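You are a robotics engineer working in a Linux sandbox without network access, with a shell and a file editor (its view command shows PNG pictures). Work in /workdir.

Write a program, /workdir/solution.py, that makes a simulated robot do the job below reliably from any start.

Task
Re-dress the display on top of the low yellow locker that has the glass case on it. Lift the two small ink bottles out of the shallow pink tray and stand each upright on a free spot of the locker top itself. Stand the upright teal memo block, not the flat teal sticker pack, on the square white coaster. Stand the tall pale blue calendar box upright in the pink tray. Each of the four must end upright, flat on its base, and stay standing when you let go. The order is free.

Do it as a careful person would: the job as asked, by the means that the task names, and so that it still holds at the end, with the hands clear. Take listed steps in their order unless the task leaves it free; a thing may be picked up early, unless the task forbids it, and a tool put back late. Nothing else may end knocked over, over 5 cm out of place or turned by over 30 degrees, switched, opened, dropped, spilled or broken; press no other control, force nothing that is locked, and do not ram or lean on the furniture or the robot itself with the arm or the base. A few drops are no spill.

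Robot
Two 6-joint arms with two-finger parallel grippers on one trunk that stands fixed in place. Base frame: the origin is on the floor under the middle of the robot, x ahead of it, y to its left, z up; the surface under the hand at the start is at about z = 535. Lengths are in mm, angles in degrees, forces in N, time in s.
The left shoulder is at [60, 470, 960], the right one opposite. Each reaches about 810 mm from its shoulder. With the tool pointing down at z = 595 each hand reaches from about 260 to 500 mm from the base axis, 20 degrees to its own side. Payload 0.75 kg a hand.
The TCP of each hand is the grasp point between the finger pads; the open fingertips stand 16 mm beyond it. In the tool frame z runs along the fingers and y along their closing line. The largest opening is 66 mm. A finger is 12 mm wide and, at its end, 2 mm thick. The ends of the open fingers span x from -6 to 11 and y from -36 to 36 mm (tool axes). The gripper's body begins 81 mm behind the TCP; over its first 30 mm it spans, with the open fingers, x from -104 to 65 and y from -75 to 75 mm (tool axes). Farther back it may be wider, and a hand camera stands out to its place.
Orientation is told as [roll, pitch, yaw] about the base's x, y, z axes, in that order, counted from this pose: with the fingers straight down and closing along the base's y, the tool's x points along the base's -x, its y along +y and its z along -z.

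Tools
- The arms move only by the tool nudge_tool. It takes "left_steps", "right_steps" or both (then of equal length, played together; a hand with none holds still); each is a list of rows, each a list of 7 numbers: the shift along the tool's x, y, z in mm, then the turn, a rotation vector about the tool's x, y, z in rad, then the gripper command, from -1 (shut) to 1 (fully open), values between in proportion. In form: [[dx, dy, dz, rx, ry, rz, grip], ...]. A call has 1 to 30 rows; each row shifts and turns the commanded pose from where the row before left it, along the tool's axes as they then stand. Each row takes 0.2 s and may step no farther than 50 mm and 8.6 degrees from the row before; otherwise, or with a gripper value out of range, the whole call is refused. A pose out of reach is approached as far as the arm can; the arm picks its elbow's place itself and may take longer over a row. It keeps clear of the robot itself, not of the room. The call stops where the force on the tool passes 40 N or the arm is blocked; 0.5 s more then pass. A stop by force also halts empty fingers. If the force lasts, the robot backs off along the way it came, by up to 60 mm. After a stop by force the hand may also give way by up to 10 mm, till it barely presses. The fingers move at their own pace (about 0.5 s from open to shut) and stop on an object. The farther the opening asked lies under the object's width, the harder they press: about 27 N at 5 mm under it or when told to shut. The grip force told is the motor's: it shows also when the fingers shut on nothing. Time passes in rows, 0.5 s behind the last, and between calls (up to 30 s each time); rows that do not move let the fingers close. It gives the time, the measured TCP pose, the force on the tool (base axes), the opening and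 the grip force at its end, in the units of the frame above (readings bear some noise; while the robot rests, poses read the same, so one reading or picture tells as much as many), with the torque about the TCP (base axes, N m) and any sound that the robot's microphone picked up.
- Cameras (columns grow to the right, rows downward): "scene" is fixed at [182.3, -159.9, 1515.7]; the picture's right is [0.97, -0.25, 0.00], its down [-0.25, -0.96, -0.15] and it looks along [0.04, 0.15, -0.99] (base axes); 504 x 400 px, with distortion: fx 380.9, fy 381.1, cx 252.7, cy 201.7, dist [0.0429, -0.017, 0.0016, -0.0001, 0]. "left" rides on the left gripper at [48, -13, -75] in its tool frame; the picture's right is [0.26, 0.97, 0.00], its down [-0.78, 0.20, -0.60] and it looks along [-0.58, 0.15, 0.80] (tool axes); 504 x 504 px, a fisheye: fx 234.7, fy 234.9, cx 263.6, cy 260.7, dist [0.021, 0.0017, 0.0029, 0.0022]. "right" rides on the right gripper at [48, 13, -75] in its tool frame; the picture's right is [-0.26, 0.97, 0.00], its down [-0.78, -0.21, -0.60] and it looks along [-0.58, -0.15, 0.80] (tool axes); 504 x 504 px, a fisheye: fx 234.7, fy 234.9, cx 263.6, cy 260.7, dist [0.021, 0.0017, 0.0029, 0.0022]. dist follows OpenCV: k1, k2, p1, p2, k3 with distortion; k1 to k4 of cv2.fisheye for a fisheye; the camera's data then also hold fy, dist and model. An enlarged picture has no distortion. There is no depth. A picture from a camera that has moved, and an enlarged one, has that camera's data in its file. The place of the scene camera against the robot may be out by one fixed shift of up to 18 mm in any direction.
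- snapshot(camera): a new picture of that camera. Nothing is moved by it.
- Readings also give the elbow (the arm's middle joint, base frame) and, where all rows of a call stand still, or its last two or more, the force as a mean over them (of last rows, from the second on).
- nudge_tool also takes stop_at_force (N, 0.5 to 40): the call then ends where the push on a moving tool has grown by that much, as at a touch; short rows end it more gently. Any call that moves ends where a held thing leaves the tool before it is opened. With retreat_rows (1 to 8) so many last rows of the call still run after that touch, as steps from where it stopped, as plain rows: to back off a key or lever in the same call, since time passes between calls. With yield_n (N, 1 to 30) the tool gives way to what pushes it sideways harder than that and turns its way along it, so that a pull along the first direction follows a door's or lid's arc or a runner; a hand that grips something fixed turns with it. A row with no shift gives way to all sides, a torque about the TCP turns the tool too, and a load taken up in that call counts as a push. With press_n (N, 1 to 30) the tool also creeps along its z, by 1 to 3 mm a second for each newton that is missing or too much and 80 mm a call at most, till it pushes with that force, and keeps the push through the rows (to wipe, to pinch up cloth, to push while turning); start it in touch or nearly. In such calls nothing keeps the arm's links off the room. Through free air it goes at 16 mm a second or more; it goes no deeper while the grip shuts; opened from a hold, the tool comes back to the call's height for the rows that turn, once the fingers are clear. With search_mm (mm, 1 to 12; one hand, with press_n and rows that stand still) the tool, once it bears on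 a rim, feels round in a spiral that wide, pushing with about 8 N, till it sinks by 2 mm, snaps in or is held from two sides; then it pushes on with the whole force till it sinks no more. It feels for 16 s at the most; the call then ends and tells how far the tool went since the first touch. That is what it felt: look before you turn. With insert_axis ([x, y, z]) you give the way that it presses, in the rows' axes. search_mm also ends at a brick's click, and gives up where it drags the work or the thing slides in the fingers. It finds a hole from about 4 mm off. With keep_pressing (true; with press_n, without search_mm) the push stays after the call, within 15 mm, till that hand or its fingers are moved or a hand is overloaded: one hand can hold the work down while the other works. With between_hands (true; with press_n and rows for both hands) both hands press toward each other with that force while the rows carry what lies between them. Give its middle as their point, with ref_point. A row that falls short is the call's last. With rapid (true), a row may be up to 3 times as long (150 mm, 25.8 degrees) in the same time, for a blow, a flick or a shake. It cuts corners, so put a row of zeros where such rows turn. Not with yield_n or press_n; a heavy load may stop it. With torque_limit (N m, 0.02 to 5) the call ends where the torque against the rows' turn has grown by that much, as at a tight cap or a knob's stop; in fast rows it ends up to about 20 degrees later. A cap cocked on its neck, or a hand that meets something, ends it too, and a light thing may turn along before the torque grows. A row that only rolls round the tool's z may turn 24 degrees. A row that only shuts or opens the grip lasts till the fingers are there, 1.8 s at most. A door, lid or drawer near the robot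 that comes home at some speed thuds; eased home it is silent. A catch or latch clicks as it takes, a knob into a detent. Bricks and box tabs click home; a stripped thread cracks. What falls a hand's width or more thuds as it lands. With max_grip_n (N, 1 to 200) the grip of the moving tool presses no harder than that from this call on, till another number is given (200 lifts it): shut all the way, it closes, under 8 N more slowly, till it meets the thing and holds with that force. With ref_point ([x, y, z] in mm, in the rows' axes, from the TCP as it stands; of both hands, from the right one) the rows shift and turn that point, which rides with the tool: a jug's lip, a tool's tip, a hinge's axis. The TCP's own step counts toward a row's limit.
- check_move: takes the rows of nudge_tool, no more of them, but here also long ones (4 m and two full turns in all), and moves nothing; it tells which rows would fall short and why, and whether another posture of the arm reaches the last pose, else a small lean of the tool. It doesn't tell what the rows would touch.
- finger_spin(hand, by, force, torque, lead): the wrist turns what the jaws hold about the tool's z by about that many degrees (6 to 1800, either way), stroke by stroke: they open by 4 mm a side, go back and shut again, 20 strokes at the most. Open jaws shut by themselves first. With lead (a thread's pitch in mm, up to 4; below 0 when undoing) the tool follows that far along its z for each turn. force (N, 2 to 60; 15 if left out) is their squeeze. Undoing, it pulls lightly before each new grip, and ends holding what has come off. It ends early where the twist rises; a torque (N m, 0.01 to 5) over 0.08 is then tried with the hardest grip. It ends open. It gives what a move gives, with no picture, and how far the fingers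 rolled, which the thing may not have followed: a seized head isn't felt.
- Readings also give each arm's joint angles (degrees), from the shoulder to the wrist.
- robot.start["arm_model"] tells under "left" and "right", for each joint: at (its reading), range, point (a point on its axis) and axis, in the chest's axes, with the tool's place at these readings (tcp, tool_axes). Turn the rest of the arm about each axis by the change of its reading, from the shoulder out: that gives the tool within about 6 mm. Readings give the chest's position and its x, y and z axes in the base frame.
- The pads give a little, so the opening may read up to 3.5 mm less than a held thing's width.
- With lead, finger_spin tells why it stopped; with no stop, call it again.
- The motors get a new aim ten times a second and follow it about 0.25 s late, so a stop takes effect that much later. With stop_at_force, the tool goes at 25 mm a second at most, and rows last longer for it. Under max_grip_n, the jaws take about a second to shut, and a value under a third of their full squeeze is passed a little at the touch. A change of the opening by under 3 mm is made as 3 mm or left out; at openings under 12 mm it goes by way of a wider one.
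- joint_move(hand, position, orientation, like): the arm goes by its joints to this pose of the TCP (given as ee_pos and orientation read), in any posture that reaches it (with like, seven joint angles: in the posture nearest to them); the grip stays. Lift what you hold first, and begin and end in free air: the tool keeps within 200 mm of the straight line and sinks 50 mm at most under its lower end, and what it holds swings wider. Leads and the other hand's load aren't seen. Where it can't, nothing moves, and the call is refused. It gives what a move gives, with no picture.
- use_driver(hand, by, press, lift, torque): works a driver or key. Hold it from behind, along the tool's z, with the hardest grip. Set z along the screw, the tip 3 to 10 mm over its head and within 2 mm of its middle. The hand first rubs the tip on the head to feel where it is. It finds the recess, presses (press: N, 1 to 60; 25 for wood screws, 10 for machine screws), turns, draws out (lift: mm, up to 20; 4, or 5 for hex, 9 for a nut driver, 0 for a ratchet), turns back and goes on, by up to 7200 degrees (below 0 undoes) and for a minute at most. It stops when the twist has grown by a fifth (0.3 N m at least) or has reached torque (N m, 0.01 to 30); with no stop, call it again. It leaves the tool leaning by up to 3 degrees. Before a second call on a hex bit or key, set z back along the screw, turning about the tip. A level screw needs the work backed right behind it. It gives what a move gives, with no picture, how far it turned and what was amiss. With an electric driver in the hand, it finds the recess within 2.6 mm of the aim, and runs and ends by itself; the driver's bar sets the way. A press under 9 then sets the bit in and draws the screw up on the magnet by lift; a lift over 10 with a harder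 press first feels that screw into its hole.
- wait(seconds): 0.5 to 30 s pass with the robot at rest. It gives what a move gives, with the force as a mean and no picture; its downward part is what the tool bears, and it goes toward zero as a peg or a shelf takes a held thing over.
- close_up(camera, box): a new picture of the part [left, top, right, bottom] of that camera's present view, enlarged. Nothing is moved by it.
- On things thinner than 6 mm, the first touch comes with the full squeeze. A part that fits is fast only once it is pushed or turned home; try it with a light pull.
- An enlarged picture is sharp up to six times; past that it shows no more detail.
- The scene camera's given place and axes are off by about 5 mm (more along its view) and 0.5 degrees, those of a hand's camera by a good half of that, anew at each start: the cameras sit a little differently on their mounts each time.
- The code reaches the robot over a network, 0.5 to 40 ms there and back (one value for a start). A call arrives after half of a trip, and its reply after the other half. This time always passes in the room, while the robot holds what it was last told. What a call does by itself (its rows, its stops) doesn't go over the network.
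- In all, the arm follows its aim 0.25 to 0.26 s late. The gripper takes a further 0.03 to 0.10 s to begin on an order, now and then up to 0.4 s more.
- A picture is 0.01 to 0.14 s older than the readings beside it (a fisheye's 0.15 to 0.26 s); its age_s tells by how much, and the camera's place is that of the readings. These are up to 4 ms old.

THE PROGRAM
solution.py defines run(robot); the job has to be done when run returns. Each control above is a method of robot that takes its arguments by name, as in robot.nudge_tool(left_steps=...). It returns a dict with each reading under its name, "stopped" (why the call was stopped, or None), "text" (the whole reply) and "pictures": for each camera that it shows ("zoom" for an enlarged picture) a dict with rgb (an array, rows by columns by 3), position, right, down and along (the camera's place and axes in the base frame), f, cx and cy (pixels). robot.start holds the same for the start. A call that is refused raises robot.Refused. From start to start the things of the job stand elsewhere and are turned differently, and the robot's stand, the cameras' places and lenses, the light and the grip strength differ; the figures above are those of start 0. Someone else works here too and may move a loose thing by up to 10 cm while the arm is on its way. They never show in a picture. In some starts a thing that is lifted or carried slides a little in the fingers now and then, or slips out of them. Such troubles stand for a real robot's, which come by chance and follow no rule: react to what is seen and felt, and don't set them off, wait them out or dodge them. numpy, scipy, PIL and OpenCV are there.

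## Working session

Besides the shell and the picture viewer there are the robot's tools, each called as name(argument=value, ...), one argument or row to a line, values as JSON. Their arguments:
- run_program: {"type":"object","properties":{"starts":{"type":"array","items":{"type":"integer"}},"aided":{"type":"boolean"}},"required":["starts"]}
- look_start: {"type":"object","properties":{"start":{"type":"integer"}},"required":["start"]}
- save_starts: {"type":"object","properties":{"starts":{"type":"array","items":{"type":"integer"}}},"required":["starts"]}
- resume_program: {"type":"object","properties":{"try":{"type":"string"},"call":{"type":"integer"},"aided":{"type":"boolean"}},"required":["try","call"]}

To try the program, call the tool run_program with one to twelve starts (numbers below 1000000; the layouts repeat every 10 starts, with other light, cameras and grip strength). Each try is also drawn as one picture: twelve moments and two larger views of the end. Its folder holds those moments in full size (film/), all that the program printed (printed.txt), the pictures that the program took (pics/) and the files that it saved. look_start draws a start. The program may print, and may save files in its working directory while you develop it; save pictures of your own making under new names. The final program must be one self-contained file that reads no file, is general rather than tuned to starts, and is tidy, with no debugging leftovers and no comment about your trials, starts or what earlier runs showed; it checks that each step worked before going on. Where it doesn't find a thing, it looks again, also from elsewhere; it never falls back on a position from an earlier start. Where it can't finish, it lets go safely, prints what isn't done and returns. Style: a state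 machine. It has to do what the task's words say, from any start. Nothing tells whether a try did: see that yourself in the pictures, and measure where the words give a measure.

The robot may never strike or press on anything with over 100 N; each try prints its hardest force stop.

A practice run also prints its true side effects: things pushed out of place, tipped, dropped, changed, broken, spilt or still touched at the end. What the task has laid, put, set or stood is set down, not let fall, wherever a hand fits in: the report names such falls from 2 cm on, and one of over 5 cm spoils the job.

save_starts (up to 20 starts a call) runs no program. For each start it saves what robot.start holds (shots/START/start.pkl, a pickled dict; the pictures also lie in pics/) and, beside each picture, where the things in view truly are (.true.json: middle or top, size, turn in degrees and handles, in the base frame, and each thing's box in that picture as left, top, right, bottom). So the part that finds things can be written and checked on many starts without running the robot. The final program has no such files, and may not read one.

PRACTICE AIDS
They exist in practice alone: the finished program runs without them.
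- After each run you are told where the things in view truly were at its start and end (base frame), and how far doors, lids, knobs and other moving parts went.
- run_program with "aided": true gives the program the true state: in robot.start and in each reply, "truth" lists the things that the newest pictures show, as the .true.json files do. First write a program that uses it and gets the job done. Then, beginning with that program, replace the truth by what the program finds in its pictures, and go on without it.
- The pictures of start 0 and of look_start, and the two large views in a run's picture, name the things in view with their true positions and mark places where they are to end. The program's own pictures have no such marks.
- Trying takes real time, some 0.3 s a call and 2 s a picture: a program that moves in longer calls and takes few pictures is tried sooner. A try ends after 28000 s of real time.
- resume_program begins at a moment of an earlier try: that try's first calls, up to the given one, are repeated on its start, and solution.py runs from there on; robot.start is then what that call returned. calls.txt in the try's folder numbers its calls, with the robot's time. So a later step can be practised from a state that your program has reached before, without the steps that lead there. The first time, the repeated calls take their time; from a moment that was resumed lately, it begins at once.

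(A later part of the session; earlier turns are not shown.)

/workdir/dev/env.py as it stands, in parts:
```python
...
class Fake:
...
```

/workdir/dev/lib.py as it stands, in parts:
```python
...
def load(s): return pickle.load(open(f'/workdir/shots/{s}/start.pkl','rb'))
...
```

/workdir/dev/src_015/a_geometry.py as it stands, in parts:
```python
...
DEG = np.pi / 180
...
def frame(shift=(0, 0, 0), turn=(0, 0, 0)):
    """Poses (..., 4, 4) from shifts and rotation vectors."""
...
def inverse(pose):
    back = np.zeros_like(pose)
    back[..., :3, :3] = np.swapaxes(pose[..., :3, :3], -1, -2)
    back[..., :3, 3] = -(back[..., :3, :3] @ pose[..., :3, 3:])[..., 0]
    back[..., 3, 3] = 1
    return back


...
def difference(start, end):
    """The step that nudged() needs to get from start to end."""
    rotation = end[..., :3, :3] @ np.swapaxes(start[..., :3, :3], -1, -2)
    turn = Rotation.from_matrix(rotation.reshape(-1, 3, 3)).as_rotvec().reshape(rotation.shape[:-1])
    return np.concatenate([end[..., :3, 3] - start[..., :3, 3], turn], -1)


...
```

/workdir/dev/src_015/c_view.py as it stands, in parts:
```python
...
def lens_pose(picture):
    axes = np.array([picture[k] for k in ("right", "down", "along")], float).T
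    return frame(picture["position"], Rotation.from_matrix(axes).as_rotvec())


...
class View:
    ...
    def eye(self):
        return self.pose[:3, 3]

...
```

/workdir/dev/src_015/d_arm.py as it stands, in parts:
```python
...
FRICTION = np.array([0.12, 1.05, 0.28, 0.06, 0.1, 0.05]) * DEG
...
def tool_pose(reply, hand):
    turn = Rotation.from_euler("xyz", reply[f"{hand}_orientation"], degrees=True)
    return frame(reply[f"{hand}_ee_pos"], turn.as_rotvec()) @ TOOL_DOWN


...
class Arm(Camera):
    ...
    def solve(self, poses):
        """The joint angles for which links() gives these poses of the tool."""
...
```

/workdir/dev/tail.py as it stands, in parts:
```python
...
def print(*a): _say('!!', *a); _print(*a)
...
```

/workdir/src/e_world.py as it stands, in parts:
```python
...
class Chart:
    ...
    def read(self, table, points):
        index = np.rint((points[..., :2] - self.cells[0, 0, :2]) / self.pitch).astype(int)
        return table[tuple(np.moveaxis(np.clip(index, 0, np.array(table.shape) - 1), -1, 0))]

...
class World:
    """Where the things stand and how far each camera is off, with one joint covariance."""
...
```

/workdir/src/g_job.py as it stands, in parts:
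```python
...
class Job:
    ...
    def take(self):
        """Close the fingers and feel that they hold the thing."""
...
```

```bash
cd /workdir && sed -n 108,160p src/e_world.py; cat dev/build.sh dev/ed.py dev/knock.py dev/tail.py dev/t_plan.py dev/lg.sh
```

```text
            self.doubt(thing, (15, 15, 0.5), (0.1, 0.1, 1), afresh=True)
        elif thing.name.endswith("glass"):
            self.doubt(thing, (15, 15, 2), (1, 2, 15), afresh=True)
        elif thing.handled and not thing.small:
            self.doubt(thing, (15, 15, 2), (2, 2, 15), afresh=True)
        else:
            self.doubt(thing, (15, 15, 0.5), (0.3, 0.3, 15), afresh=True)

    def attach(self, arm, thing):
        """The fingers have closed on the thing, which centres it and squares it more or less."""
        arm.load = thing
        hold = inverse(arm.pose) @ thing.pose
        across = np.argmax(np.abs(hold[1, :3]))
        if across < 2 and np.argmin(np.abs(np.subtract(thing.size[:2], arm.opening + 1))) != across:
            hold, across = hold @ flat(0, 0, 0, np.pi / 2), 1 - across
        axis = hold[:3, across] * np.sign(hold[1, across])
        skew = np.cross(axis, (0, 1, 0))
        hold[:3, 3] -= axis * (axis @ placed(hold, thing.solids[0].centre[None])[0])
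        self.put(thing, arm.pose @ frame(turn=skew / 2) @ hold)
        self.doubt(thing, 0, np.abs(skew) / 2 / DEG)
        thing.sure_hold, thing.grain = thing.hold, None

    def detach(self, arm):
        """The fingers have let go; the thing is taken to rest where it was held."""
        self.refresh()
        thing, arm.load = arm.load, None
        if thing:
            stance = thing.stances()[0 if thing.pose[2, 2] > 0.7 else -1]
            spot = thing.pose @ inverse(stance)
            self.put(thing, flat(*spot[:2, 3], self.floor(spot[None, :3, 3])[0], heading(spot)) @ stance)

    def refresh(self):
        """Let held things ride with their hands."""
        for arm in self.arms:
            if arm.load:
                arm.load.pose = arm.pose @ arm.load.hold

    def shift(self, step):
        for member, slot in self.slots.items():
            if isinstance(member, Camera):
                member.error = member.error + step[slot]
                member.locate()
            elif self.holder(member):
                member.hold = frame(step[slot][:3], step[slot][3:]) @ member.hold
            elif member.known:
                member.pose = nudged(member.pose, step[slot])
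        self.refresh()

    def floor(self, points):
        """The height of what a thing would stand on at these points."""
        height = np.full(points.shape[:-1], TOP)
        for base in (self.things["tray"], self.things["coaster"]):
            if base.known:
#!/bin/bash
cd /workdir; cat src/[a-z]_*.py > solution.py
if [ "$1" != final ]; then
python3 - <<'PY' >> solution.py
import re
s=open('/workdir/src/g_job.py').read(); s=s[s.index('# --- states'):]
print('STATES =',[n for n in re.findall(r'    def (\w+)\(self\):',s)])
PY
cat dev/tail.py >> solution.py; fi
python3 -c "import solution" && wc -l solution.py
def sub(f,a,b):
    s=open('/workdir/src/'+f).read(); assert s.count(a)==1,(f,s.count(a),a); open('/workdir/src/'+f,'w').write(s.replace(a,b))
def span(f,a,z,b):
    """replace from a up to (not including) z"""
    s=open('/workdir/src/'+f).read(); i=s.index(a); j=s.index(z,i+1) if z else len(s); open('/workdir/src/'+f,'w').write(s[:i]+b+s[j:])

# ======================= practice harness: tip each bottle over once =======================
_release = Job.release; _knocked = set(); _stances = Thing.stances
def stances(self):
    if not self.small or self.name in _knocked: return _stances(self)
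    return self.tilted([(54, 0, 0), (-54, 0, 0), (0, 58, 0), (0, -58, 0)])
Thing.stances = stances
_goals = Planner.goals
def goals(self, arm, thing, base):
    g, c = _goals(self, arm, thing, base)
    if thing.small and thing.name not in _knocked: c = c - 3 * (np.arange(len(c)) % 4) ** 2
    return g, c
Planner.goals = goals
def release(self):
    arm, thing = self.arm, self.thing
    if not thing.small or thing.name in _knocked or thing.pose[2, 2] > 0.8:
        return _release(self)
    _knocked.add(thing.name); _say('== KNOCK')
    arm.move(raised(arm.pose, 6), speed=4); arm.set_grip(OPEN); self.world.refresh(); arm.load = None
    self.world.put(thing, flat(*thing.pose[:2, 3], TOP, heading(thing.pose)))
    thing.dropped = True
    raise Trouble('knocked over for practice')
Job.release = release


# ======================= development logging =======================
import pickle as _pk, time as _tm, traceback as _tb
_LOG = []; _TXT = []
def _say(*a): _TXT.append(' '.join(str(x) for x in a))
np.set_printoptions(precision=1, suppress=True, linewidth=200)
_D = np.array([1, 1, 1, 1 / DEG, 1 / DEG, 1 / DEG])
class _Rec:
    def __init__(s, robot): s._r = robot; s.start = robot.start; s.Refused = robot.Refused
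    def __getattr__(s, name):
        def call(**k):
            r = getattr(s._r, name)(**k); d = {a: b for a, b in r.items() if a != 'text'}
            _LOG.append((name, k, d)); return r
        return call
def _wrap(cls, name, after):
    f = getattr(cls, name)
    def g(self, *a, **k):
        t = _tm.process_time(); r = f(self, *a, **k); after(self, r, _tm.process_time() - t, *a, **k); return r
    g.__name__ = name; setattr(cls, name, g)
def _look(w, r, dt, cam, view, *a, **k):
    _say('#%d look' % len(_LOG), cam.name[0], '%.1fs' % dt, difference(cam.read, cam.pose) * _D, ' '.join('%s %d/%d' % (t.name[:3], t.sighting * 100, t.visible * 100) for t in w.known if t.visible > .1),
         *['hold %s' % (difference(np.eye(4), a.load.hold) * _D) for a in w.arms if a.load])
    _LOG[-1][2]['args'] = (bool(len(a[0])), a[1].name if a[1] else None)
    _LOG[-1][2]['belief'] = dict(view=view.pose, error=cam.error, things={t.name: (t.pose, t.sighting) for t in w.known})
def _follow(a, r, dt, poses, **k):
    d = _LOG[-1][2]
    _say('#%d  move' % len(_LOG), a.name[0], len(poses), poses[-1][:3, 3], 'err', difference(poses[-1], a.pose) * _D, 'F', np.array(d[a.name + '_ft_force']), 'w', a.opening)
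def _pick(p, r, dt, thing, base):
    _say('pick', thing.name, '%.1fs cost %.1f' % (dt, r[0]), *([r[1].name, 'at', thing.pose[:3, 3], 'tool z', r[2][:3, 2].round(2).tolist(), 'q', r[1].joints(r[2]) / DEG] if r[0] < BARRED else []))
_wrap(World, 'digest', _look); _wrap(Arm, 'follow', _follow); _wrap(Planner, 'pick', _pick)
_wrap(World, 'put', lambda w, r, dt, t, p: _say('  put', t.name, p[:3, 3], 'yaw %.0f up %.2f' % (np.arctan2(p[1, 0], p[0, 0]) / DEG, p[2, 2]), ''))
_wrap(Planner, 'route', lambda p, r, dt, arm, goal, *a: _say('  route %.1fs cost %.0f' % (dt, r[0]), *[c[:3, 3].round() for c in r[1] or ()]))
def _state(name):
    f = getattr(Job, name)
    def g(self): _say('==', name); return f(self)
    g.__name__ = name; setattr(Job, name, g)
for _n in STATES: _state(_n)
_print = print
def print(*a): _say('!!', *a); _print(*a)
def run(robot):
    job = Job(_Rec(robot))
    try: job.run()
    except Exception: _say(_tb.format_exc()); _print(_tb.format_exc())
    for t in job.world.known: _say('end', t.name, t.pose[:3, 3], '%.0f' % (np.arctan2(t.pose[1, 0], t.pose[0, 0]) / DEG))
    open('log.txt', 'w').write('\n'.join(_TXT) + '\n')
    _pk.dump(dict(start=dict(robot.start), log=_LOG, chart=(job.world.chart.seen, job.world.chart.bare)), open('log.pkl', 'wb'))
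exec(open('/workdir/dev/env.py').read())
def world(s):
    st=load(s); w=World(Fake(st)); L=LAY[str(s%10)]; top=[t for t in L if 'top' in t][0]['top']; nb=0
    for x in L:
        n=NAMES.get(x['name'])
        if n=='bottle': n=('white','black')[nb]+'-capped bottle'; nb+=1
        if n: w.put(w.things[n],flat(*x['centre'][:2],x['foot_top_z'][0],x['yaw']*DEG))
    for n,c in (('teal sticker pack',(13,356)),('pink sticker pack',(41,473)),('tall glass',(90,225)),('low glass',(120,116)),('locker',(40,-7))):
        w.put(w.things[n],flat(top[0]+c[0],top[1]+c[1],TOP,0))
    C=Chart.cells; free=(C[...,1]>top[1]-240)|(np.abs(C[...,0]-top[0]-40)>105)
    w.chart.to_clutter=4*cv2.distanceTransform(free.astype(np.uint8),cv2.DIST_L2,3); w.chart.to_doubt=w.chart.to_clutter; w.chart.to_unknown=w.chart.to_clutter*0+999
    for a in w.arms: a.read=frame((300,450*a.side,850))@TOOL_DOWN
    return w
if __name__=='__main__':
  for s in range(10):
    w=world(s); P=Planner(w); out=[]
    for n in BASES:
        t,b=w.things[n],w.things[BASES[n]]; t0=time.time(); cost,arm,g=P.pick(t,b)
        if cost>=BARRED: out.append(n[:3]+' NONE'); continue
        r1=P.route(arm,backed(g,HOVER+40)); arm.read=g; arm.opening=40; w.attach(arm,t); arm.read=raised(g,LIFT); w.refresh()
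        goal=P.pair(arm,t,b,arm.pose[None],np.zeros(1))[2]; end=goal@inverse(t.hold)
        r2=P.route(arm,raised(end,LIFT)); arm.read=end; w.detach(arm); arm.read=backed(end,100); arm.opening=66
        h=inverse(t.pose)@end
        out.append('%s %s c%.0f lean%.0f skew%.0f r%d,%d z%d %.0fs'%(n[:3],arm.name[0],cost,np.degrees(np.arccos(-g[2,2])),np.degrees(np.arcsin(g[2,1])),len(r1),len(r2),max(c[2,3] for c in r2)-end[2,3],time.time()-t0)+(' %s'%goal[:2,3] if b.furniture else ''))
    print(s,' | '.join(out))
#!/bin/bash
# lg.sh RUN from to : log lines between calls, without the puts
awk -v a=$2 -v b=$3 '/^#/{n=substr($1,2)+0} n>=a && n<=b' /workdir/runs/$1*/log.txt | grep -v "^  put \(pink\|teal\|low\|tall\)" | cut -c1-${W:-190} | sed 's/  */ /g'
```

```bash
cd /workdir && ls runs | tail -30 | tr '\n' ' '; echo; W=170 dev/lg.sh 018*57 250 275 | head -60; cat dev/env.py
```

```text
012_start28 012_start30 012_start31 012_start32 012_start33 012_start34 012_start36 012_start39 012_start5 013_start40 013_start41 013_start42 013_start44 013_start46 013_start49 014_start40 015_start40 016_start50 016_start51 016_start54 016_start59 017_start50 017_start54 017_start59 018_start52 018_start53 018_start56 018_start57 018_start58 018_start59 
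#250 move r 2 [ 471.4 -214.4 635.6] err [ 1.2 1.1 3.8 -0. -0.3 0.2] F [-8. -6.4 8.5] w 44.4
#251 move r 2 [ 471.4 -214.4 635.6] err [ 1.7 1.2 1. 0.4 -0.6 -0.3] F [-1.5 -0.4 4.7] w 44.4
#252 move r 2 [ 471.4 -214.4 635.6] err [ 0.2 -1.1 -1.2 -0. 0.4 -0. ] F [-8.5 -9.4 7.6] w 44.4
#253 move r 2 [ 471.4 -214.4 635.6] err [-1.8 -2.4 -2.5 -0.3 0.2 0.2] F [ 10.2 8.9 -13.3] w 44.4
#254 look r 1.1s [ 10.4 -30.7 -4.4 2.4 1.5 -9. ] loc 80/14 coa 100/31 cal 100/60 whi 0/45 bla 93/38 hold [-27.2 -0.1 73.3 -0.2 161.9 1.7]
#255 move r 2 [ 471.4 -214.4 635.6] err [-3. -0.2 -1.8 -0. 0.2 0.1] F [ 9.5 9.1 -13.8] w 44.4
#256 move r 2 [ 471.4 -214.4 635.6] err [-0.5 1.5 0.7 0.2 0.1 -0.3] F [-2.4 -2.2 -9.8] w 44.4
#257 move r 2 [ 471.4 -214.4 635.6] err [-0.2 -0.9 0. -0. -0.1 0.2] F [ 2. 1.4 -4.4] w 44.4
#258 look r 1.0s [ 10.4 -30.8 -4.5 2.3 1.5 -9. ] loc 76/14 coa 100/31 cal 100/60 whi 0/42 bla 94/40 low 100/11 hold [-27.2 -0.2 73.4 -0.3 161.9 1.7]
#259 move r 2 [ 471.3 -214.5 635.6] err [-2.6 -1. -0.1 -0.4 0.2 -0.3] F [-4. -4.4 -3.8] w 44.4
#260 move r 2 [ 471.3 -214.5 635.6] err [ 1.7 3.6 1.6 0.6 -0.3 0.2] F [-9.7 -7.6 5.5] w 44.4
#261 move r 2 [ 471.3 -214.5 635.6] err [ 2.1 0.3 0.9 0.1 -0.2 0.1] F [1.8 1.4 0.8] w 44.4
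#262 move r 2 [ 471.3 -214.5 635.6] err [-0. -0.9 0.3 -0. 0.1 -0.1] F [2.1 1.2 1.1] w 44.4
#263 look r 1.0s [ 10.5 -30.7 -4.5 2.3 1.6 -9. ] loc 76/14 coa 100/31 cal 100/60 whi 0/45 bla 94/40 low 100/11 hold [-27.2 -0.2 73.4 -0.3 161.9 1.8]
#264 move r 2 [ 471.4 -214.5 635.6] err [-3.2 0. -0.9 -0.3 0.2 0.2] F [ 6.5 4.9 -9.3] w 44.4
#265 move r 2 [ 471.4 -214.5 635.6] err [-0.8 -1.3 -0.2 -0. 0.1 -0.2] F [-4.4 -2.4 -2.5] w 44.4
#266 move r 2 [ 471.4 -214.5 635.6] err [ 1.4 -0.2 0.8 0.1 -0.3 -0.2] F [-7.1 -8.3 6.4] w 44.4
#267 move r 2 [ 471.4 -214.5 635.6] err [ 1.3 2.6 1.2 0.2 -0.2 0.2] F [-7.7 -9.1 6.7] w 44.4
#268 look r 1.0s [ 10.5 -30.6 -4.4 2.3 1.6 -8.9] loc 76/14 tra 100/10 coa 100/28 cal 100/60 whi 0/42 bla 93/35 low 100/13 hold [-27.1 -0.4 73.4 -0.2 162. 1.9]
!! line_up: the calendar box could not be lined up over the tray
== recover
== try_again
#270 look r 1.0s [ 10.5 -30.5 -4.4 2.3 1.7 -8.9] loc 76/14 tra 100/10 coa 100/28 cal 100/60 whi 0/42 bla 93/35 low 100/11 hold [-27.1 -0.5 73.4 -0.2 162. 2. ]
== lift
#271 move r 2 [ 474.4 -211.7 642.8] err [-3. -0.4 -3.7 -0.5 0.5 -0.1] F [ 7.4 6.4 -15.3] w 44.4
#272 move r 2 [ 474.4 -211.7 642.8] err [-1.9 -1. -0.3 -0.2 0.2 -0.2] F [ 7.3 7.8 -14.2] w 44.4
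#273 move r 2 [ 474.4 -211.7 642.8] err [ 1.1 0.1 0.1 0.4 -0.3 0.3] F [ 1.5 2. -5.6] w 44.4
#274 move r 2 [ 474.4 -211.7 642.8] err [-0.6 -0.5 0.2 0.1 0.3 0. ] F [-9. -8.3 3.1] w 44.4
#275 look r 1.1s [ 10.3 -30.1 -4.3 2.3 1.7 -8.9] loc 73/14 coa 100/23 cal 100/56 whi 0/45 bla 94/42 low 100/16 hold [-27.2 -0.5 73.4 -0.1 162. 2.1]
== carry
 route 0.0s cost 0 [ 471. -214. 643.] [ 471. -214. 642.]
 route 0.0s cost 0 [ 479. -191. 643.] [ 479. -191. 642.]
import sys,time; sys.path.insert(0,'/workdir/dev')
from lib import *
exec(''.join(open(f).read() for f in sorted(glob.glob('/workdir/src/[a-z]_*.py'))))
np.set_printoptions(precision=1,suppress=True,linewidth=200)
LAY=json.load(open('/workdir/dev/layouts.json'))
NAMES={'nib drying tray':'tray','coaster':'coaster','memo block':'memo block','boxed desk calendar':'calendar box','ink bottle':'bottle'}
def yawof(T): return np.degrees(np.arctan2(T[1,0],T[0,0]))
def errs(w,L):
    out={}
    for t in w.things.values():
        c=[x for x in L if NAMES.get(x['name'],'?') in t.name and 'glass' not in t.name]
        if not c: continue
        if not t.known: out[t.name]=None; continue
        x=min(c,key=lambda x:np.linalg.norm(np.array(x['centre'][:2])-t.pose[:2,3])); per=np.degrees(t.period)
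        out[t.name]=np.r_[t.pose[:2,3]-x['centre'][:2],(yawof(t.pose)-x['yaw']+per/2)%per-per/2]
    return out
def drawn(w,view,k=1.5,screens=False,gamma=1):
    im=cv2.resize((255*(view.rgb[:,:,::-1]/255)**gamma).astype(np.uint8),None,fx=k,fy=k,interpolation=cv2.INTER_CUBIC)
    items=[(s,t.pose,(0,0,255) if t.sighting>=.5 else (255,0,255)) for t in w.known for s in t.shown]
    if screens: items+=[(s,p,(0,255,0)) for s,p,g in view.screens]
    for s,T,col in items:
        P,o,rim=s.outline(T,view.eye)
        if s.colour=='yellow': rim[:]=True
        u,v=view.project(P[rim])
        for a,b in zip(u,v):
            if abs(a)<1e4 and abs(b)<1e4: cv2.circle(im,(int((a+.5)*k),int((b+.5)*k)),1,col,-1)
    return im
def sheet(ims,cols,path='/workdir/view/o.png'):
    h=max(i.shape[0] for i in ims);w=max(i.shape[1] for i in ims);rows=-(-len(ims)//cols)
    o=np.zeros((rows*h,cols*w,3),np.uint8)
    for n,i in enumerate(ims): o[n//cols*h:n//cols*h+i.shape[0],n%cols*w:n%cols*w+i.shape[1]]=i
    cv2.imwrite(path,o)
class Fake:
    def __init__(s,start): s.start=start
def replay(run,upto):
    """World as believed after call `upto` of a logged run"""
    run=glob.glob(f'/workdir/runs/{run}')[0]; D=pickle.load(open(run+'/log.pkl','rb')); w=World(Fake(D['start'])); cams={c.name:c for c in [w.scene,*w.arms]}
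    for name,k,r in D['log'][:upto]:
        if name!='snapshot':
            for a in w.arms: a.take(r)
            continue
        b=r['belief']; cam=cams[k['camera']]; v=View(r['pictures'][k['camera']]); known=w.known
        cam.error=b['error'] if 'error' in b else np.r_[difference(cam.read,b['view']@inverse(cam.mount)),np.zeros(len(cam.error)-6)]; cam.locate()
        for t in w.things.values():
            t.known=t.name in b['things']
            if t.known: t.pose=b['things'][t.name][0]
            if t.known and t not in known and not t.furniture: w.chart.forget(t)
        w.aim(cam,v)
        if w.things['locker'].known: w.chart.add(v,w.known,w.inland(Chart.cells))
    return w
```

```bash
cd /workdir && cat > dev/t_fr.py <<'EOF'
exec(open('/workdir/dev/env.py').read())
np.set_printoptions(precision=2,suppress=True,linewidth=200)
for g in sys.argv[1:]:
  for run in sorted(glob.glob('/workdir/runs/'+g)):
    D=pickle.load(open(run+'/log.pkl','rb')); w=World(Fake(D['start']))
    for a in w.arms:
        C=tool_pose(D['start'],a.name); q0=a.solve(C); R=[]; prev=None
        for name,k,r in D['log']:
            if name!='nudge_tool' or a.name+'_steps' not in k: continue
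            rows=np.array(k[a.name+'_steps'])
            for s in rows: C=C@frame(s[:3],s[3:6])
            q=a.solve(tool_pose(r,a.name)); qc=a.solve(C)
            if prev is not None and len(rows)<=5 and np.abs(rows[:,:6]).max()>0:
                R.append(np.r_[q-prev[0],qc-prev[1],r[a.name+'_ee_pos'][2]])
            prev=(q,qc)
        R=np.array(R)
        if len(R)<8: continue
        out=[]
        for j in range(6):
            dq,dc=R[:,j]/DEG,R[:,6+j]/DEG
            F=FRICTION[j]/DEG
            m=(np.abs(dc)>1.8*F)&(np.abs(dc)<2*F+0.5)&(np.abs(dc-dq)>F)
            x=(np.abs(dc)-dq*np.sign(dc))[m]/2
            out.append('%.2f±%.2f(%d)'%(np.median(x),np.std(x),len(x)) if len(x) else '-')
        print(run.split('/')[-1],a.name[0],len(R),' '.join(out))
EOF
OMP_NUM_THREADS=1 python3 dev/t_fr.py '012*' '018*' '016*' 2>&1 | head -50
```

```text
012_start10 l 9 - 1.12±0.00(1) 0.30±0.05(3) 0.04±0.13(5) -0.09±0.15(5) 0.03±0.13(6)
012_start10 r 48 0.14±0.05(21) 1.10±0.08(6) 0.34±0.23(14) -0.00±0.15(30) 0.09±0.17(17) 0.08±0.18(31)
012_start15 l 18 0.12±0.02(5) 1.11±0.00(1) 0.36±0.08(8) 0.05±0.12(12) 0.07±0.13(8) 0.07±0.14(14)
012_start15 r 111 0.13±0.04(44) 1.10±0.05(28) 0.40±0.10(38) 0.08±0.14(66) 0.14±0.16(52) 0.04±0.14(65)
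012_start17 l 23 0.14±0.05(6) 1.23±0.06(3) 0.35±0.07(5) -0.11±0.13(9) 0.17±0.11(9) 0.03±0.19(14)
012_start17 r 51 0.10±0.09(19) 1.11±0.06(6) 0.29±0.07(12) -0.07±0.25(19) 0.09±0.16(26) -0.11±0.27(15)
012_start28 l 28 0.14±0.07(14) 1.14±0.06(3) 0.30±0.09(6) -0.08±0.16(15) 0.07±0.17(15) -0.16±0.21(12)
012_start28 r 73 0.16±0.11(30) 1.01±0.05(10) 0.28±0.14(18) 0.13±0.23(23) 0.12±0.19(30) 0.03±0.30(25)
012_start30 l 14 0.12±0.04(3) 1.14±0.02(2) 0.29±0.09(7) 0.10±0.11(10) 0.02±0.13(6) -0.11±0.16(7)
012_start30 r 42 0.12±0.04(14) 1.18±0.10(4) 0.33±0.16(11) 0.04±0.16(19) -0.05±0.14(15) 0.06±0.14(24)
012_start31 l 18 0.13±0.10(7) 1.12±0.08(5) 0.19±0.24(7) 0.15±0.22(12) -0.11±0.20(12) 0.15±0.20(6)
012_start31 r 55 0.11±0.09(21) 1.07±0.10(18) 0.34±0.15(22) 0.04±0.20(25) 0.10±0.15(27) 0.03±0.25(25)
012_start32 r 26 0.12±0.04(6) 1.11±0.05(4) 0.23±0.08(9) 0.03±0.21(12) -0.01±0.19(10) 0.06±0.18(14)
012_start33 l 43 0.12±0.03(16) 1.13±0.05(7) 0.37±0.18(15) 0.03±0.18(26) 0.13±0.14(21) -0.05±0.21(23)
012_start33 r 35 0.10±0.02(6) 1.04±0.06(9) 0.24±0.06(8) -0.09±0.11(17) 0.08±0.19(12) -0.05±0.18(19)
012_start34 l 9 0.07±0.00(1) 1.14±0.00(1) 0.44±0.00(1) 0.10±0.00(1) 0.16±0.14(6) -0.06±0.13(4)
012_start34 r 41 0.12±0.08(17) 1.14±0.05(7) 0.35±0.08(9) 0.07±0.16(20) 0.06±0.17(13) 0.07±0.22(24)
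012_start36 l 24 0.11±0.04(5) 1.09±0.04(4) 0.22±0.13(11) 0.14±0.20(13) -0.05±0.17(13) 0.14±0.18(10)
012_start36 r 39 0.12±0.04(16) 1.18±0.05(5) 0.32±0.17(12) 0.05±0.14(20) 0.17±0.12(16) 0.03±0.18(18)
012_start39 l 12 0.14±0.05(4) 1.17±0.02(2) 0.41±0.03(2) 0.06±0.12(7) 0.06±0.11(5) 0.12±0.20(6)
012_start39 r 37 0.11±0.07(13) 1.03±0.06(6) 0.30±0.18(12) 0.06±0.27(14) 0.12±0.18(16) -0.06±0.21(16)
012_start5 l 17 0.16±0.03(4) 1.15±0.10(4) 0.36±0.10(4) 0.02±0.16(10) 0.11±0.19(7) -0.05±0.21(8)
012_start5 r 54 0.14±0.08(25) 1.01±0.09(16) 0.35±0.07(8) 0.05±0.29(17) 0.09±0.17(30) -0.01±0.21(20)
018_start52 r 114 0.16±0.12(42) 0.85±0.11(55) 0.28±0.17(35) 0.01±0.32(56) 0.12±0.14(55) 0.10±0.31(40)
018_start53 l 21 0.11±0.00(2) 1.14±0.02(5) 0.33±0.05(9) -0.21±0.18(8) 0.07±0.14(13) -0.05±0.21(11)
018_start53 r 125 0.12±0.08(44) 0.98±0.13(56) 0.31±0.11(32) -0.07±0.22(68) 0.08±0.16(42) 0.05±0.20(70)
018_start56 l 11 0.09±0.00(2) 1.15±0.00(1) 0.29±0.03(3) 0.10±0.09(5) 0.12±0.10(3) 0.11±0.09(2)
018_start56 r 69 0.12±0.04(19) 1.14±0.05(11) 0.29±0.08(16) 0.03±0.22(30) 0.13±0.15(25) -0.06±0.23(35)
018_start57 l 10 0.17±0.03(3) 1.17±0.00(1) 0.36±0.00(1) 0.01±0.10(6) 0.19±0.04(3) -0.00±0.11(8)
018_start57 r 115 0.14±0.06(47) 1.14±0.06(13) 0.28±0.15(36) 0.04±0.19(52) 0.12±0.17(50) 0.06±0.22(57)
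018_start58 l 21 0.15±0.09(5) 1.15±0.01(3) 0.26±0.23(6) 0.04±0.14(17) 0.10±0.16(8) 0.04±0.16(7)
018_start58 r 59 0.12±0.04(15) 1.11±0.08(16) 0.35±0.14(18) 0.08±0.14(32) 0.14±0.17(25) 0.06±0.14(32)
018_start59 l 62 0.12±0.04(8) 1.12±0.22(9) - 0.09±0.21(39) 0.15±0.23(32) 0.04±0.29(34)
018_start59 r 39 0.14±0.03(10) 1.08±0.07(9) 0.28±0.07(12) -0.10±0.18(20) 0.11±0.13(17) -0.07±0.19(17)
016_start50 r 70 0.11±0.08(22) 1.11±0.05(4) 0.32±0.14(17) 0.06±0.24(32) 0.10±0.18(33) 0.05±0.30(29)
016_start51 l 19 0.14±0.05(5) 1.15±0.08(4) 0.23±0.18(7) 0.06±0.09(10) 0.10±0.17(7) 0.07±0.16(10)
016_start51 r 90 0.11±0.07(30) 0.99±0.10(32) 0.30±0.14(20) 0.06±0.21(45) 0.08±0.14(31) 0.06±0.17(45)
016_start54 l 11 0.09±0.01(4) 0.95±0.00(1) 0.29±0.07(3) -0.17±0.28(4) -0.05±0.13(7) 0.15±0.04(2)
016_start54 r 67 0.11±0.04(24) 1.09±0.17(8) 0.32±0.11(26) -0.05±0.17(29) 0.09±0.12(29) -0.05±0.17(38)
016_start59 l 22 0.15±0.05(5) 1.25±0.00(1) - 0.12±0.11(21) 0.27±0.05(6) 0.13±0.17(12)
016_start59 r 58 0.11±0.02(11) 1.08±0.06(9) 0.30±0.08(17) 0.06±0.19(33) 0.07±0.16(26) -0.04±0.17(34)
```

```bash
cd /workdir && cat > /tmp/a.py <<'EOF'
import pickle,glob,numpy as np
np.set_printoptions(precision=1,suppress=True,linewidth=200)
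D=pickle.load(open(glob.glob('/workdir/runs/018*57')[0]+'/log.pkl','rb'))
for i,(n,k,r) in enumerate(D['log'],1):
    if 249<=i<=270:
        print(i,n,r.get('time'),r.get('right_ee_pos'),r.get('right_orientation'),r['pictures']['right']['position'] if n=='snapshot' else np.array(k['right_steps'])[:,:3].sum(0))
EOF
python3 /tmp/a.py
```

```text
249 nudge_tool 512.2 [456.5, -183.9, 643.6] [3.9, 19.9, 172.9] [  3.7  20.2 -15.1]
250 nudge_tool 513.6 [462.1, -182.6, 643.8] [3.5, 20.7, 172.8] [-7.2  3.9 18.3]
251 nudge_tool 514.9 [462.4, -182.4, 641.0] [2.9, 20.9, 172.1] [-2.6  1.1  3.3]
252 nudge_tool 516.2 [461.1, -185.0, 638.7] [3.6, 20.0, 172.6] [-1.7  2.2  0.6]
253 nudge_tool 517.6 [459.1, -186.1, 637.4] [3.9, 20.2, 173.0] [  8.9  -7.9 -15.7]
254 snapshot None None None [ 477.9 -196.2  725.7]
255 nudge_tool 520.1 [457.8, -183.9, 638.1] [3.5, 20.2, 172.9] [ 0.6 -3.3 -2.7]
256 nudge_tool 521.5 [460.3, -182.3, 640.7] [3.2, 20.3, 172.3] [ 7.7 -1.3 -1.2]
257 nudge_tool 522.8 [460.6, -184.5, 640.0] [3.4, 20.5, 172.9] [-10.2   8.4  11.2]
258 snapshot None None None [ 479.  -195.1  728.3]
259 nudge_tool 525.3 [458.4, -184.7, 640.0] [3.8, 20.3, 172.6] [-1.3 -3.1 -3.4]
260 nudge_tool 526.6 [462.4, -180.1, 641.7] [2.7, 20.6, 172.7] [-0.6  1.1  7.8]
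261 nudge_tool 528.0 [463.0, -183.3, 641.0] [3.2, 20.6, 172.8] [-4.7  7.6  2.4]
262 nudge_tool 529.3 [460.9, -184.6, 640.4] [3.4, 20.3, 172.6] [-3.7 -0.8 -0.4]
263 snapshot None None None [ 479.6 -195.2  728.2]
264 nudge_tool 531.7 [457.6, -183.7, 639.1] [3.7, 20.2, 173.0] [  7.6  -7.2 -11.2]
265 nudge_tool 533.1 [460.0, -185.0, 639.8] [3.4, 20.2, 172.5] [ 5.1 -0.6  2.5]
266 nudge_tool 534.4 [462.1, -183.8, 640.9] [3.2, 20.6, 172.5] [-6.8  2.3  7.1]
267 nudge_tool 535.8 [462.0, -181.1, 641.3] [3.1, 20.5, 172.8] [-2.3 -0.1  0.1]
268 snapshot None None None [ 480.3 -192.1  729.4]
269 nudge_tool 538.2 [462.2, -180.7, 641.2] [3.1, 20.5, 172.8] [0. 0. 0.]
270 snapshot None None None [ 480.4 -191.7  729.3]
```

```bash
cd /workdir && sed -n 1,75p src/c_view.py && cat > /tmp/a.py <<'EOF'
exec(open('/workdir/dev/env.py').read())
for run in sorted(glob.glob('/workdir/runs/01[68]*')):
    D=pickle.load(open(run+'/log.pkl','rb')); w=World(Fake(D['start'])); cams={c.name:c for c in w.arms}; out={'left':[],'right':[]}
    for n,k,r in D['log']:
        if n!='snapshot':
            for a in w.arms: a.take(r)
        elif k['camera']!='scene':
            a=cams[k['camera']]; p=r['pictures'][a.name]
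            out[a.name].append(difference(np.eye(4),inverse(a.read@a.mount)@lens_pose(p))*(1,1,1,57,57,57))
    for h in out:
        if out[h]: print(run[-11:],h[0],len(out[h]),np.mean(out[h],0),np.std(out[h],0),np.abs(out[h]).max(0))
EOF
OMP_NUM_THREADS=1 python3 /tmp/a.py | head -30
```

```text
# ------------------------------------------------------------------ pictures

def lens_pose(picture):
    axes = np.array([picture[k] for k in ("right", "down", "along")], float).T
    return frame(picture["position"], Rotation.from_matrix(axes).as_rotvec())


def patches(pixels, gap):
    """The groups of these pixels that lie within gap of each other, the largest first."""
    groups = cv2.connectedComponents(cv2.dilate(pixels.astype(np.uint8), np.ones((gap, gap))))[1] * pixels
    sizes = np.bincount(groups.ravel())[1:]
    return [groups == 1 + k for k in np.argsort(-sizes) if sizes[k] > 20]


def hull(pixels):
    filled = np.zeros(pixels.shape, np.uint8)
    return cv2.fillConvexPoly(filled, cv2.convexHull(cv2.findNonZero(pixels.astype(np.uint8))), 1) > 0


def largest_patch(pixels):
    groups = patches(cv2.medianBlur(pixels.astype(np.uint8), 3) > 0, 13)
    return (hull(groups[0]) if groups else np.zeros(pixels.shape)).astype(np.float32)


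class View:
    """One picture with its lens. Colours are told relative to the locker's yellow."""

    def __init__(self, picture):
        self.lens = picture
        self.f = picture["f"]
        self.pose = lens_pose(picture)
        self.screens = []  # (solid, pose, grow) of the robot's parts
        self.rgb = picture["rgb"].astype(np.float32)
        self.colours = self.classify()
        self.inside = np.zeros(self.rgb.shape[:2], np.float32)
        self.inside[3:-3, 3:-3] = 1
        if picture.get("model") == "fisheye":
            row, column = np.indices(self.inside.shape)
            self.inside *= np.hypot(column - picture["cx"], row - picture["cy"]) < 1.11 * self.f

    def classify(self):
        """For each colour, how well each pixel fits it (0 to 1)."""
        log = np.log(cv2.GaussianBlur(self.rgb, (0, 0), 0.7) + 6)
        light, red, blue = log[..., 1], log[..., 0] - log[..., 1], log[..., 2] - log[..., 1]
        top = (blue < -0.35) & (np.abs(red - 0.07) < 0.2) & (light > np.log(50))
        if top.sum() > 500:
            top &= light >= np.percentile(light[top], 40)
            typical = [np.median(c[top]) for c in (light, red, blue)]
        else:
            typical = np.log(150), 0.1, -0.56
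        light, red, blue = (c - np.float32(t) for c, t in zip((light, red, blue), typical))
        blue = blue * np.float32(-0.56 / typical[2])

        def band(x, a, b, c, d):
            return np.minimum(ramp(x, a, b), ramp(x, d, c))

        lit = ramp(light, -1.6, -1.3)
        pale = ramp(blue, 0.22, 0.36) * ramp(light, -1.0, -0.7)
        yellow = ramp(blue, 0.28, 0.16) * band(red, -0.28, -0.18, 0.1, 0.18) * lit
        pink = ramp(red, 0.07, 0.16) * ramp(blue, 0.16, 0.3) * ramp(light + red, -1.4, -1.1)
        ground = np.maximum(yellow, pink)
        return {
            "yellow": yellow,
            "pink": pink,
            "teal": ramp(red, -0.25, -0.36) * band(blue, 0.08, 0.2, 0.62, 0.75) * lit,
            "white": pale * band(red, -0.26, -0.19, 0.0, 0.07),
            "cream": pale * band(red, -0.16, -0.11, 0.07, 0.14),
            "pale blue": pale * band(red, -0.42, -0.32, -0.07, 0.0) * ramp(blue, 0.3, 0.48),
            "mint": pale * band(red, -0.4, -0.33, -0.17, -0.1) * ramp(blue, 0.66, 0.58),
            "salmon": pale * band(red, 0.0, 0.06, 0.18, 0.25),
            "dark": ramp(light + red, 0.0, -0.3) * (1 - ground),
            "not ground": 1 - ground,
            "shelf blue": largest_patch((blue - red > 1.02) & (blue > 0.68) & (lit > 0.5)),
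            "ground": ground,
016_start50 l 14 [ 0.8 -0.  -0.1  0.  -0.   0. ] [0.3 0.2 0.1 0.  0.  0. ] [1.5 0.4 0.3 0.1 0.1 0. ]
016_start50 r 63 [-0.6  0.3  0.  -0.  -0.  -0. ] [0.5 0.4 0.2 0.  0.  0. ] [1.3 1.  0.6 0.1 0.1 0.1]
016_start51 l 16 [ 1.   0.2  0.4 -0.  -0.   0. ] [0.6 0.2 0.2 0.  0.  0. ] [1.8 0.6 0.9 0.1 0.1 0.1]
016_start51 r 68 [0.4 0.7 0.4 0.1 0.1 0. ] [0.6 0.4 0.3 0.1 0.1 0.1] [1.3 1.6 1.2 0.2 0.2 0.1]
016_start54 l 16 [ 1.2 -0.5 -0.1  0.   0.   0.1] [0.4 0.2 0.1 0.  0.  0. ] [1.9 0.8 0.3 0.1 0.1 0.1]
016_start54 r 69 [ 0.2  0.7  0.7 -0.   0.   0.1] [0.7 0.4 0.4 0.1 0.  0. ] [1.2 1.6 2.  0.1 0.1 0.2]
016_start59 l 21 [-0.2 -0.8 -0.2 -0.1 -0.   0. ] [0.5 0.4 0.4 0.1 0.  0. ] [0.8 1.5 0.8 0.3 0.1 0.1]
016_start59 r 63 [ 0.7 -0.3 -0.3 -0.   0.   0. ] [0.6 0.4 0.2 0.1 0.1 0. ] [1.8 1.2 0.8 0.2 0.1 0.1]
018_start52 r 78 [-0.2 -1.2 -0.2  0.  -0.   0. ] [0.4 0.7 0.4 0.  0.1 0. ] [1.5 2.3 0.9 0.1 0.2 0.1]
018_start53 l 17 [-0.4 -0.9 -1.1 -0.1 -0.  -0.1] [0.3 0.2 0.2 0.  0.  0. ] [0.9 1.2 1.5 0.2 0.1 0.1]
018_start53 r 129 [ 0.1 -1.1 -0.2 -0.1  0.1  0. ] [0.6 0.9 0.6 0.1 0.1 0. ] [1.2 2.8 1.3 0.3 0.2 0.2]
018_start56 l 15 [ 1.3  0.2  0.4  0.   0.  -0. ] [0.6 0.1 0.2 0.  0.  0. ] [2.  0.4 0.8 0.1 0.1 0.1]
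018_start56 r 73 [ 0.   0.2  0.5 -0.   0.  -0. ] [0.6 0.5 0.3 0.1 0.  0. ] [1.3 1.  1.5 0.2 0.1 0.1]
018_start57 l 18 [-0.4  0.8  0.3  0.1 -0.1  0. ] [0.2 0.3 0.3 0.  0.  0. ] [0.8 1.2 0.7 0.2 0.1 0.1]
018_start57 r 110 [-0.3 -1.2 -0.2  0.1  0.   0. ] [0.4 0.6 0.4 0.1 0.  0. ] [1.  2.1 0.9 0.1 0.1 0.1]
018_start58 l 16 [ 0.9  0.5  0.6  0.1 -0.   0. ] [0.6 0.3 0.2 0.  0.  0. ] [1.7 0.9 1.  0.1 0.1 0.1]
018_start58 r 70 [-0.3  1.1  0.7  0.  -0.  -0.1] [0.5 0.4 0.4 0.1 0.  0. ] [1.2 1.8 1.9 0.1 0.1 0.2]
018_start59 l 45 [ 0.2 -1.1 -0.5 -0.2 -0.   0. ] [0.4 0.4 0.3 0.1 0.  0. ] [0.7 1.6 1.1 0.3 0.1 0.1]
018_start59 r 71 [ 0.6 -0.2 -0.1 -0.   0.  -0. ] [0.5 0.6 0.4 0.1 0.1 0. ] [1.8 1.2 1.1 0.1 0.1 0.1]
```

```bash
cd /workdir && cat > /tmp/a.py <<'EOF'
exec(open('/workdir/dev/env.py').read())
np.set_printoptions(precision=2,suppress=True,linewidth=200)
for run in sorted(glob.glob('/workdir/runs/01[68]*')):
    D=pickle.load(open(run+'/log.pkl','rb')); w=World(Fake(D['start'])); cams={c.name:c for c in w.arms}; out={'left':[],'right':[]}
    for a in w.arms: out[a.name].append((a.read.copy(),lens_pose(D['start']['pictures'][a.name])))
    for n,k,r in D['log']:
        if n!='snapshot':
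            for a in w.arms: a.take(r)
        elif k['camera']!='scene':
            a=cams[k['camera']]; p=r['pictures'][a.name]
            out[a.name].append((a.read.copy(),lens_pose(p)))
    for h in out:
        A=np.vstack([np.c_[T[:3,:3],np.eye(3)] for T,L in out[h]]); y=np.concatenate([L[:3,3]-T[:3,3] for T,L in out[h]])
        x=np.linalg.lstsq(A,y,rcond=None)[0]; r=(y-A@x).reshape(-1,3)
        print(run[-11:],h[0],len(out[h]),x,r.std(0),np.abs(r).max(0),'start',r[0])
EOF
OMP_NUM_THREADS=1 python3 /tmp/a.py | head -30
```

```text
016_start50 l 15 [ 48.44 -12.55 -77.25  -0.21  -0.99  -3.09] [0.17 0.17 0.11] [0.39 0.38 0.22] start [ 0.03 -0.26 -0.12]
016_start50 r 64 [ 48.23  12.74 -74.56  -0.44   0.55   1.01] [0.13 0.13 0.15] [0.32 0.36 0.44] start [ 0.12 -0.02 -0.12]
016_start51 l 17 [ 48.38 -12.81 -74.     0.61  -0.74   0.16] [0.12 0.19 0.09] [0.31 0.49 0.15] start [-0.01 -0.23  0.01]
016_start51 r 69 [ 48.19  12.77 -74.62  -0.78  -0.17   0.97] [0.14 0.14 0.15] [0.34 0.31 0.39] start [-0.2   0.14 -0.08]
016_start54 l 17 [ 48.29 -12.61 -74.97   0.2   -1.09  -0.96] [0.17 0.16 0.12] [0.35 0.27 0.24] start [ 0.03  0.07 -0.1 ]
016_start54 r 70 [ 48.22  12.8  -74.62  -0.87   0.42   1.23] [0.18 0.15 0.17] [0.41 0.45 0.47] start [-0.04 -0.09  0.2 ]
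016_start59 l 22 [ 48.29 -12.69 -74.33   0.89   0.09  -0.2 ] [0.11 0.15 0.15] [0.26 0.32 0.39] start [-0.02  0.16  0.09]
016_start59 r 64 [ 48.26  12.78 -74.63  -0.21  -0.74   0.98] [0.16 0.17 0.13] [0.37 0.37 0.34] start [ 0.12 -0.08 -0.06]
018_start52 l 1 [ 24.54  -6.09 -37.19 -24.15  -6.35  37.4 ] [0. 0. 0.] [0. 0. 0.] start [0. 0. 0.]
018_start52 r 79 [ 48.2   12.78 -74.68   0.67   0.25   0.84] [0.15 0.15 0.17] [0.34 0.34 0.41] start [0.27 0.07 0.22]
018_start53 l 18 [ 48.19 -12.79 -74.58  -0.01   1.14  -0.65] [0.18 0.14 0.15] [0.44 0.26 0.43] start [ 0.01 -0.04  0.02]
018_start53 r 130 [ 48.22  12.78 -74.63   0.89  -0.43   1.26] [0.14 0.14 0.15] [0.39 0.35 0.39] start [0.3  0.06 0.18]
018_start56 l 16 [ 48.21 -12.83 -74.54   0.47  -0.87  -0.46] [0.08 0.11 0.15] [0.23 0.21 0.28] start [ 0.01 -0.08  0.04]
018_start56 r 74 [ 48.24  12.77 -74.66  -0.83  -0.08   1.09] [0.15 0.17 0.16] [0.49 0.54 0.42] start [0.05 0.2  0.25]
018_start57 l 19 [ 48.08 -12.78 -73.99  -0.33   0.75   0.19] [0.15 0.14 0.16] [0.26 0.25 0.3 ] start [-0.01 -0.1  -0.19]
018_start57 r 111 [ 48.2   12.76 -74.58   0.7   -0.03   0.96] [0.16 0.14 0.15] [0.43 0.34 0.42] start [ 0.11 -0.27  0.26]
018_start58 l 17 [ 48.24 -12.86 -74.96   0.27  -0.94  -0.82] [0.17 0.15 0.19] [0.4  0.25 0.33] start [-0.03  0.24  0.19]
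018_start58 r 71 [ 48.2   12.76 -74.69  -0.8    0.2    1.03] [0.15 0.13 0.14] [0.4  0.32 0.36] start [-0.15  0.2  -0.07]
018_start59 l 46 [ 48.25 -12.8  -74.67   0.87   0.11  -0.57] [0.16 0.16 0.14] [0.35 0.32 0.35] start [-0.04  0.25  0.12]
018_start59 r 72 [ 48.23  12.78 -74.67  -0.24  -0.77   0.96] [0.17 0.16 0.17] [0.38 0.4  0.43] start [ 0.12 -0.05 -0.09]
```

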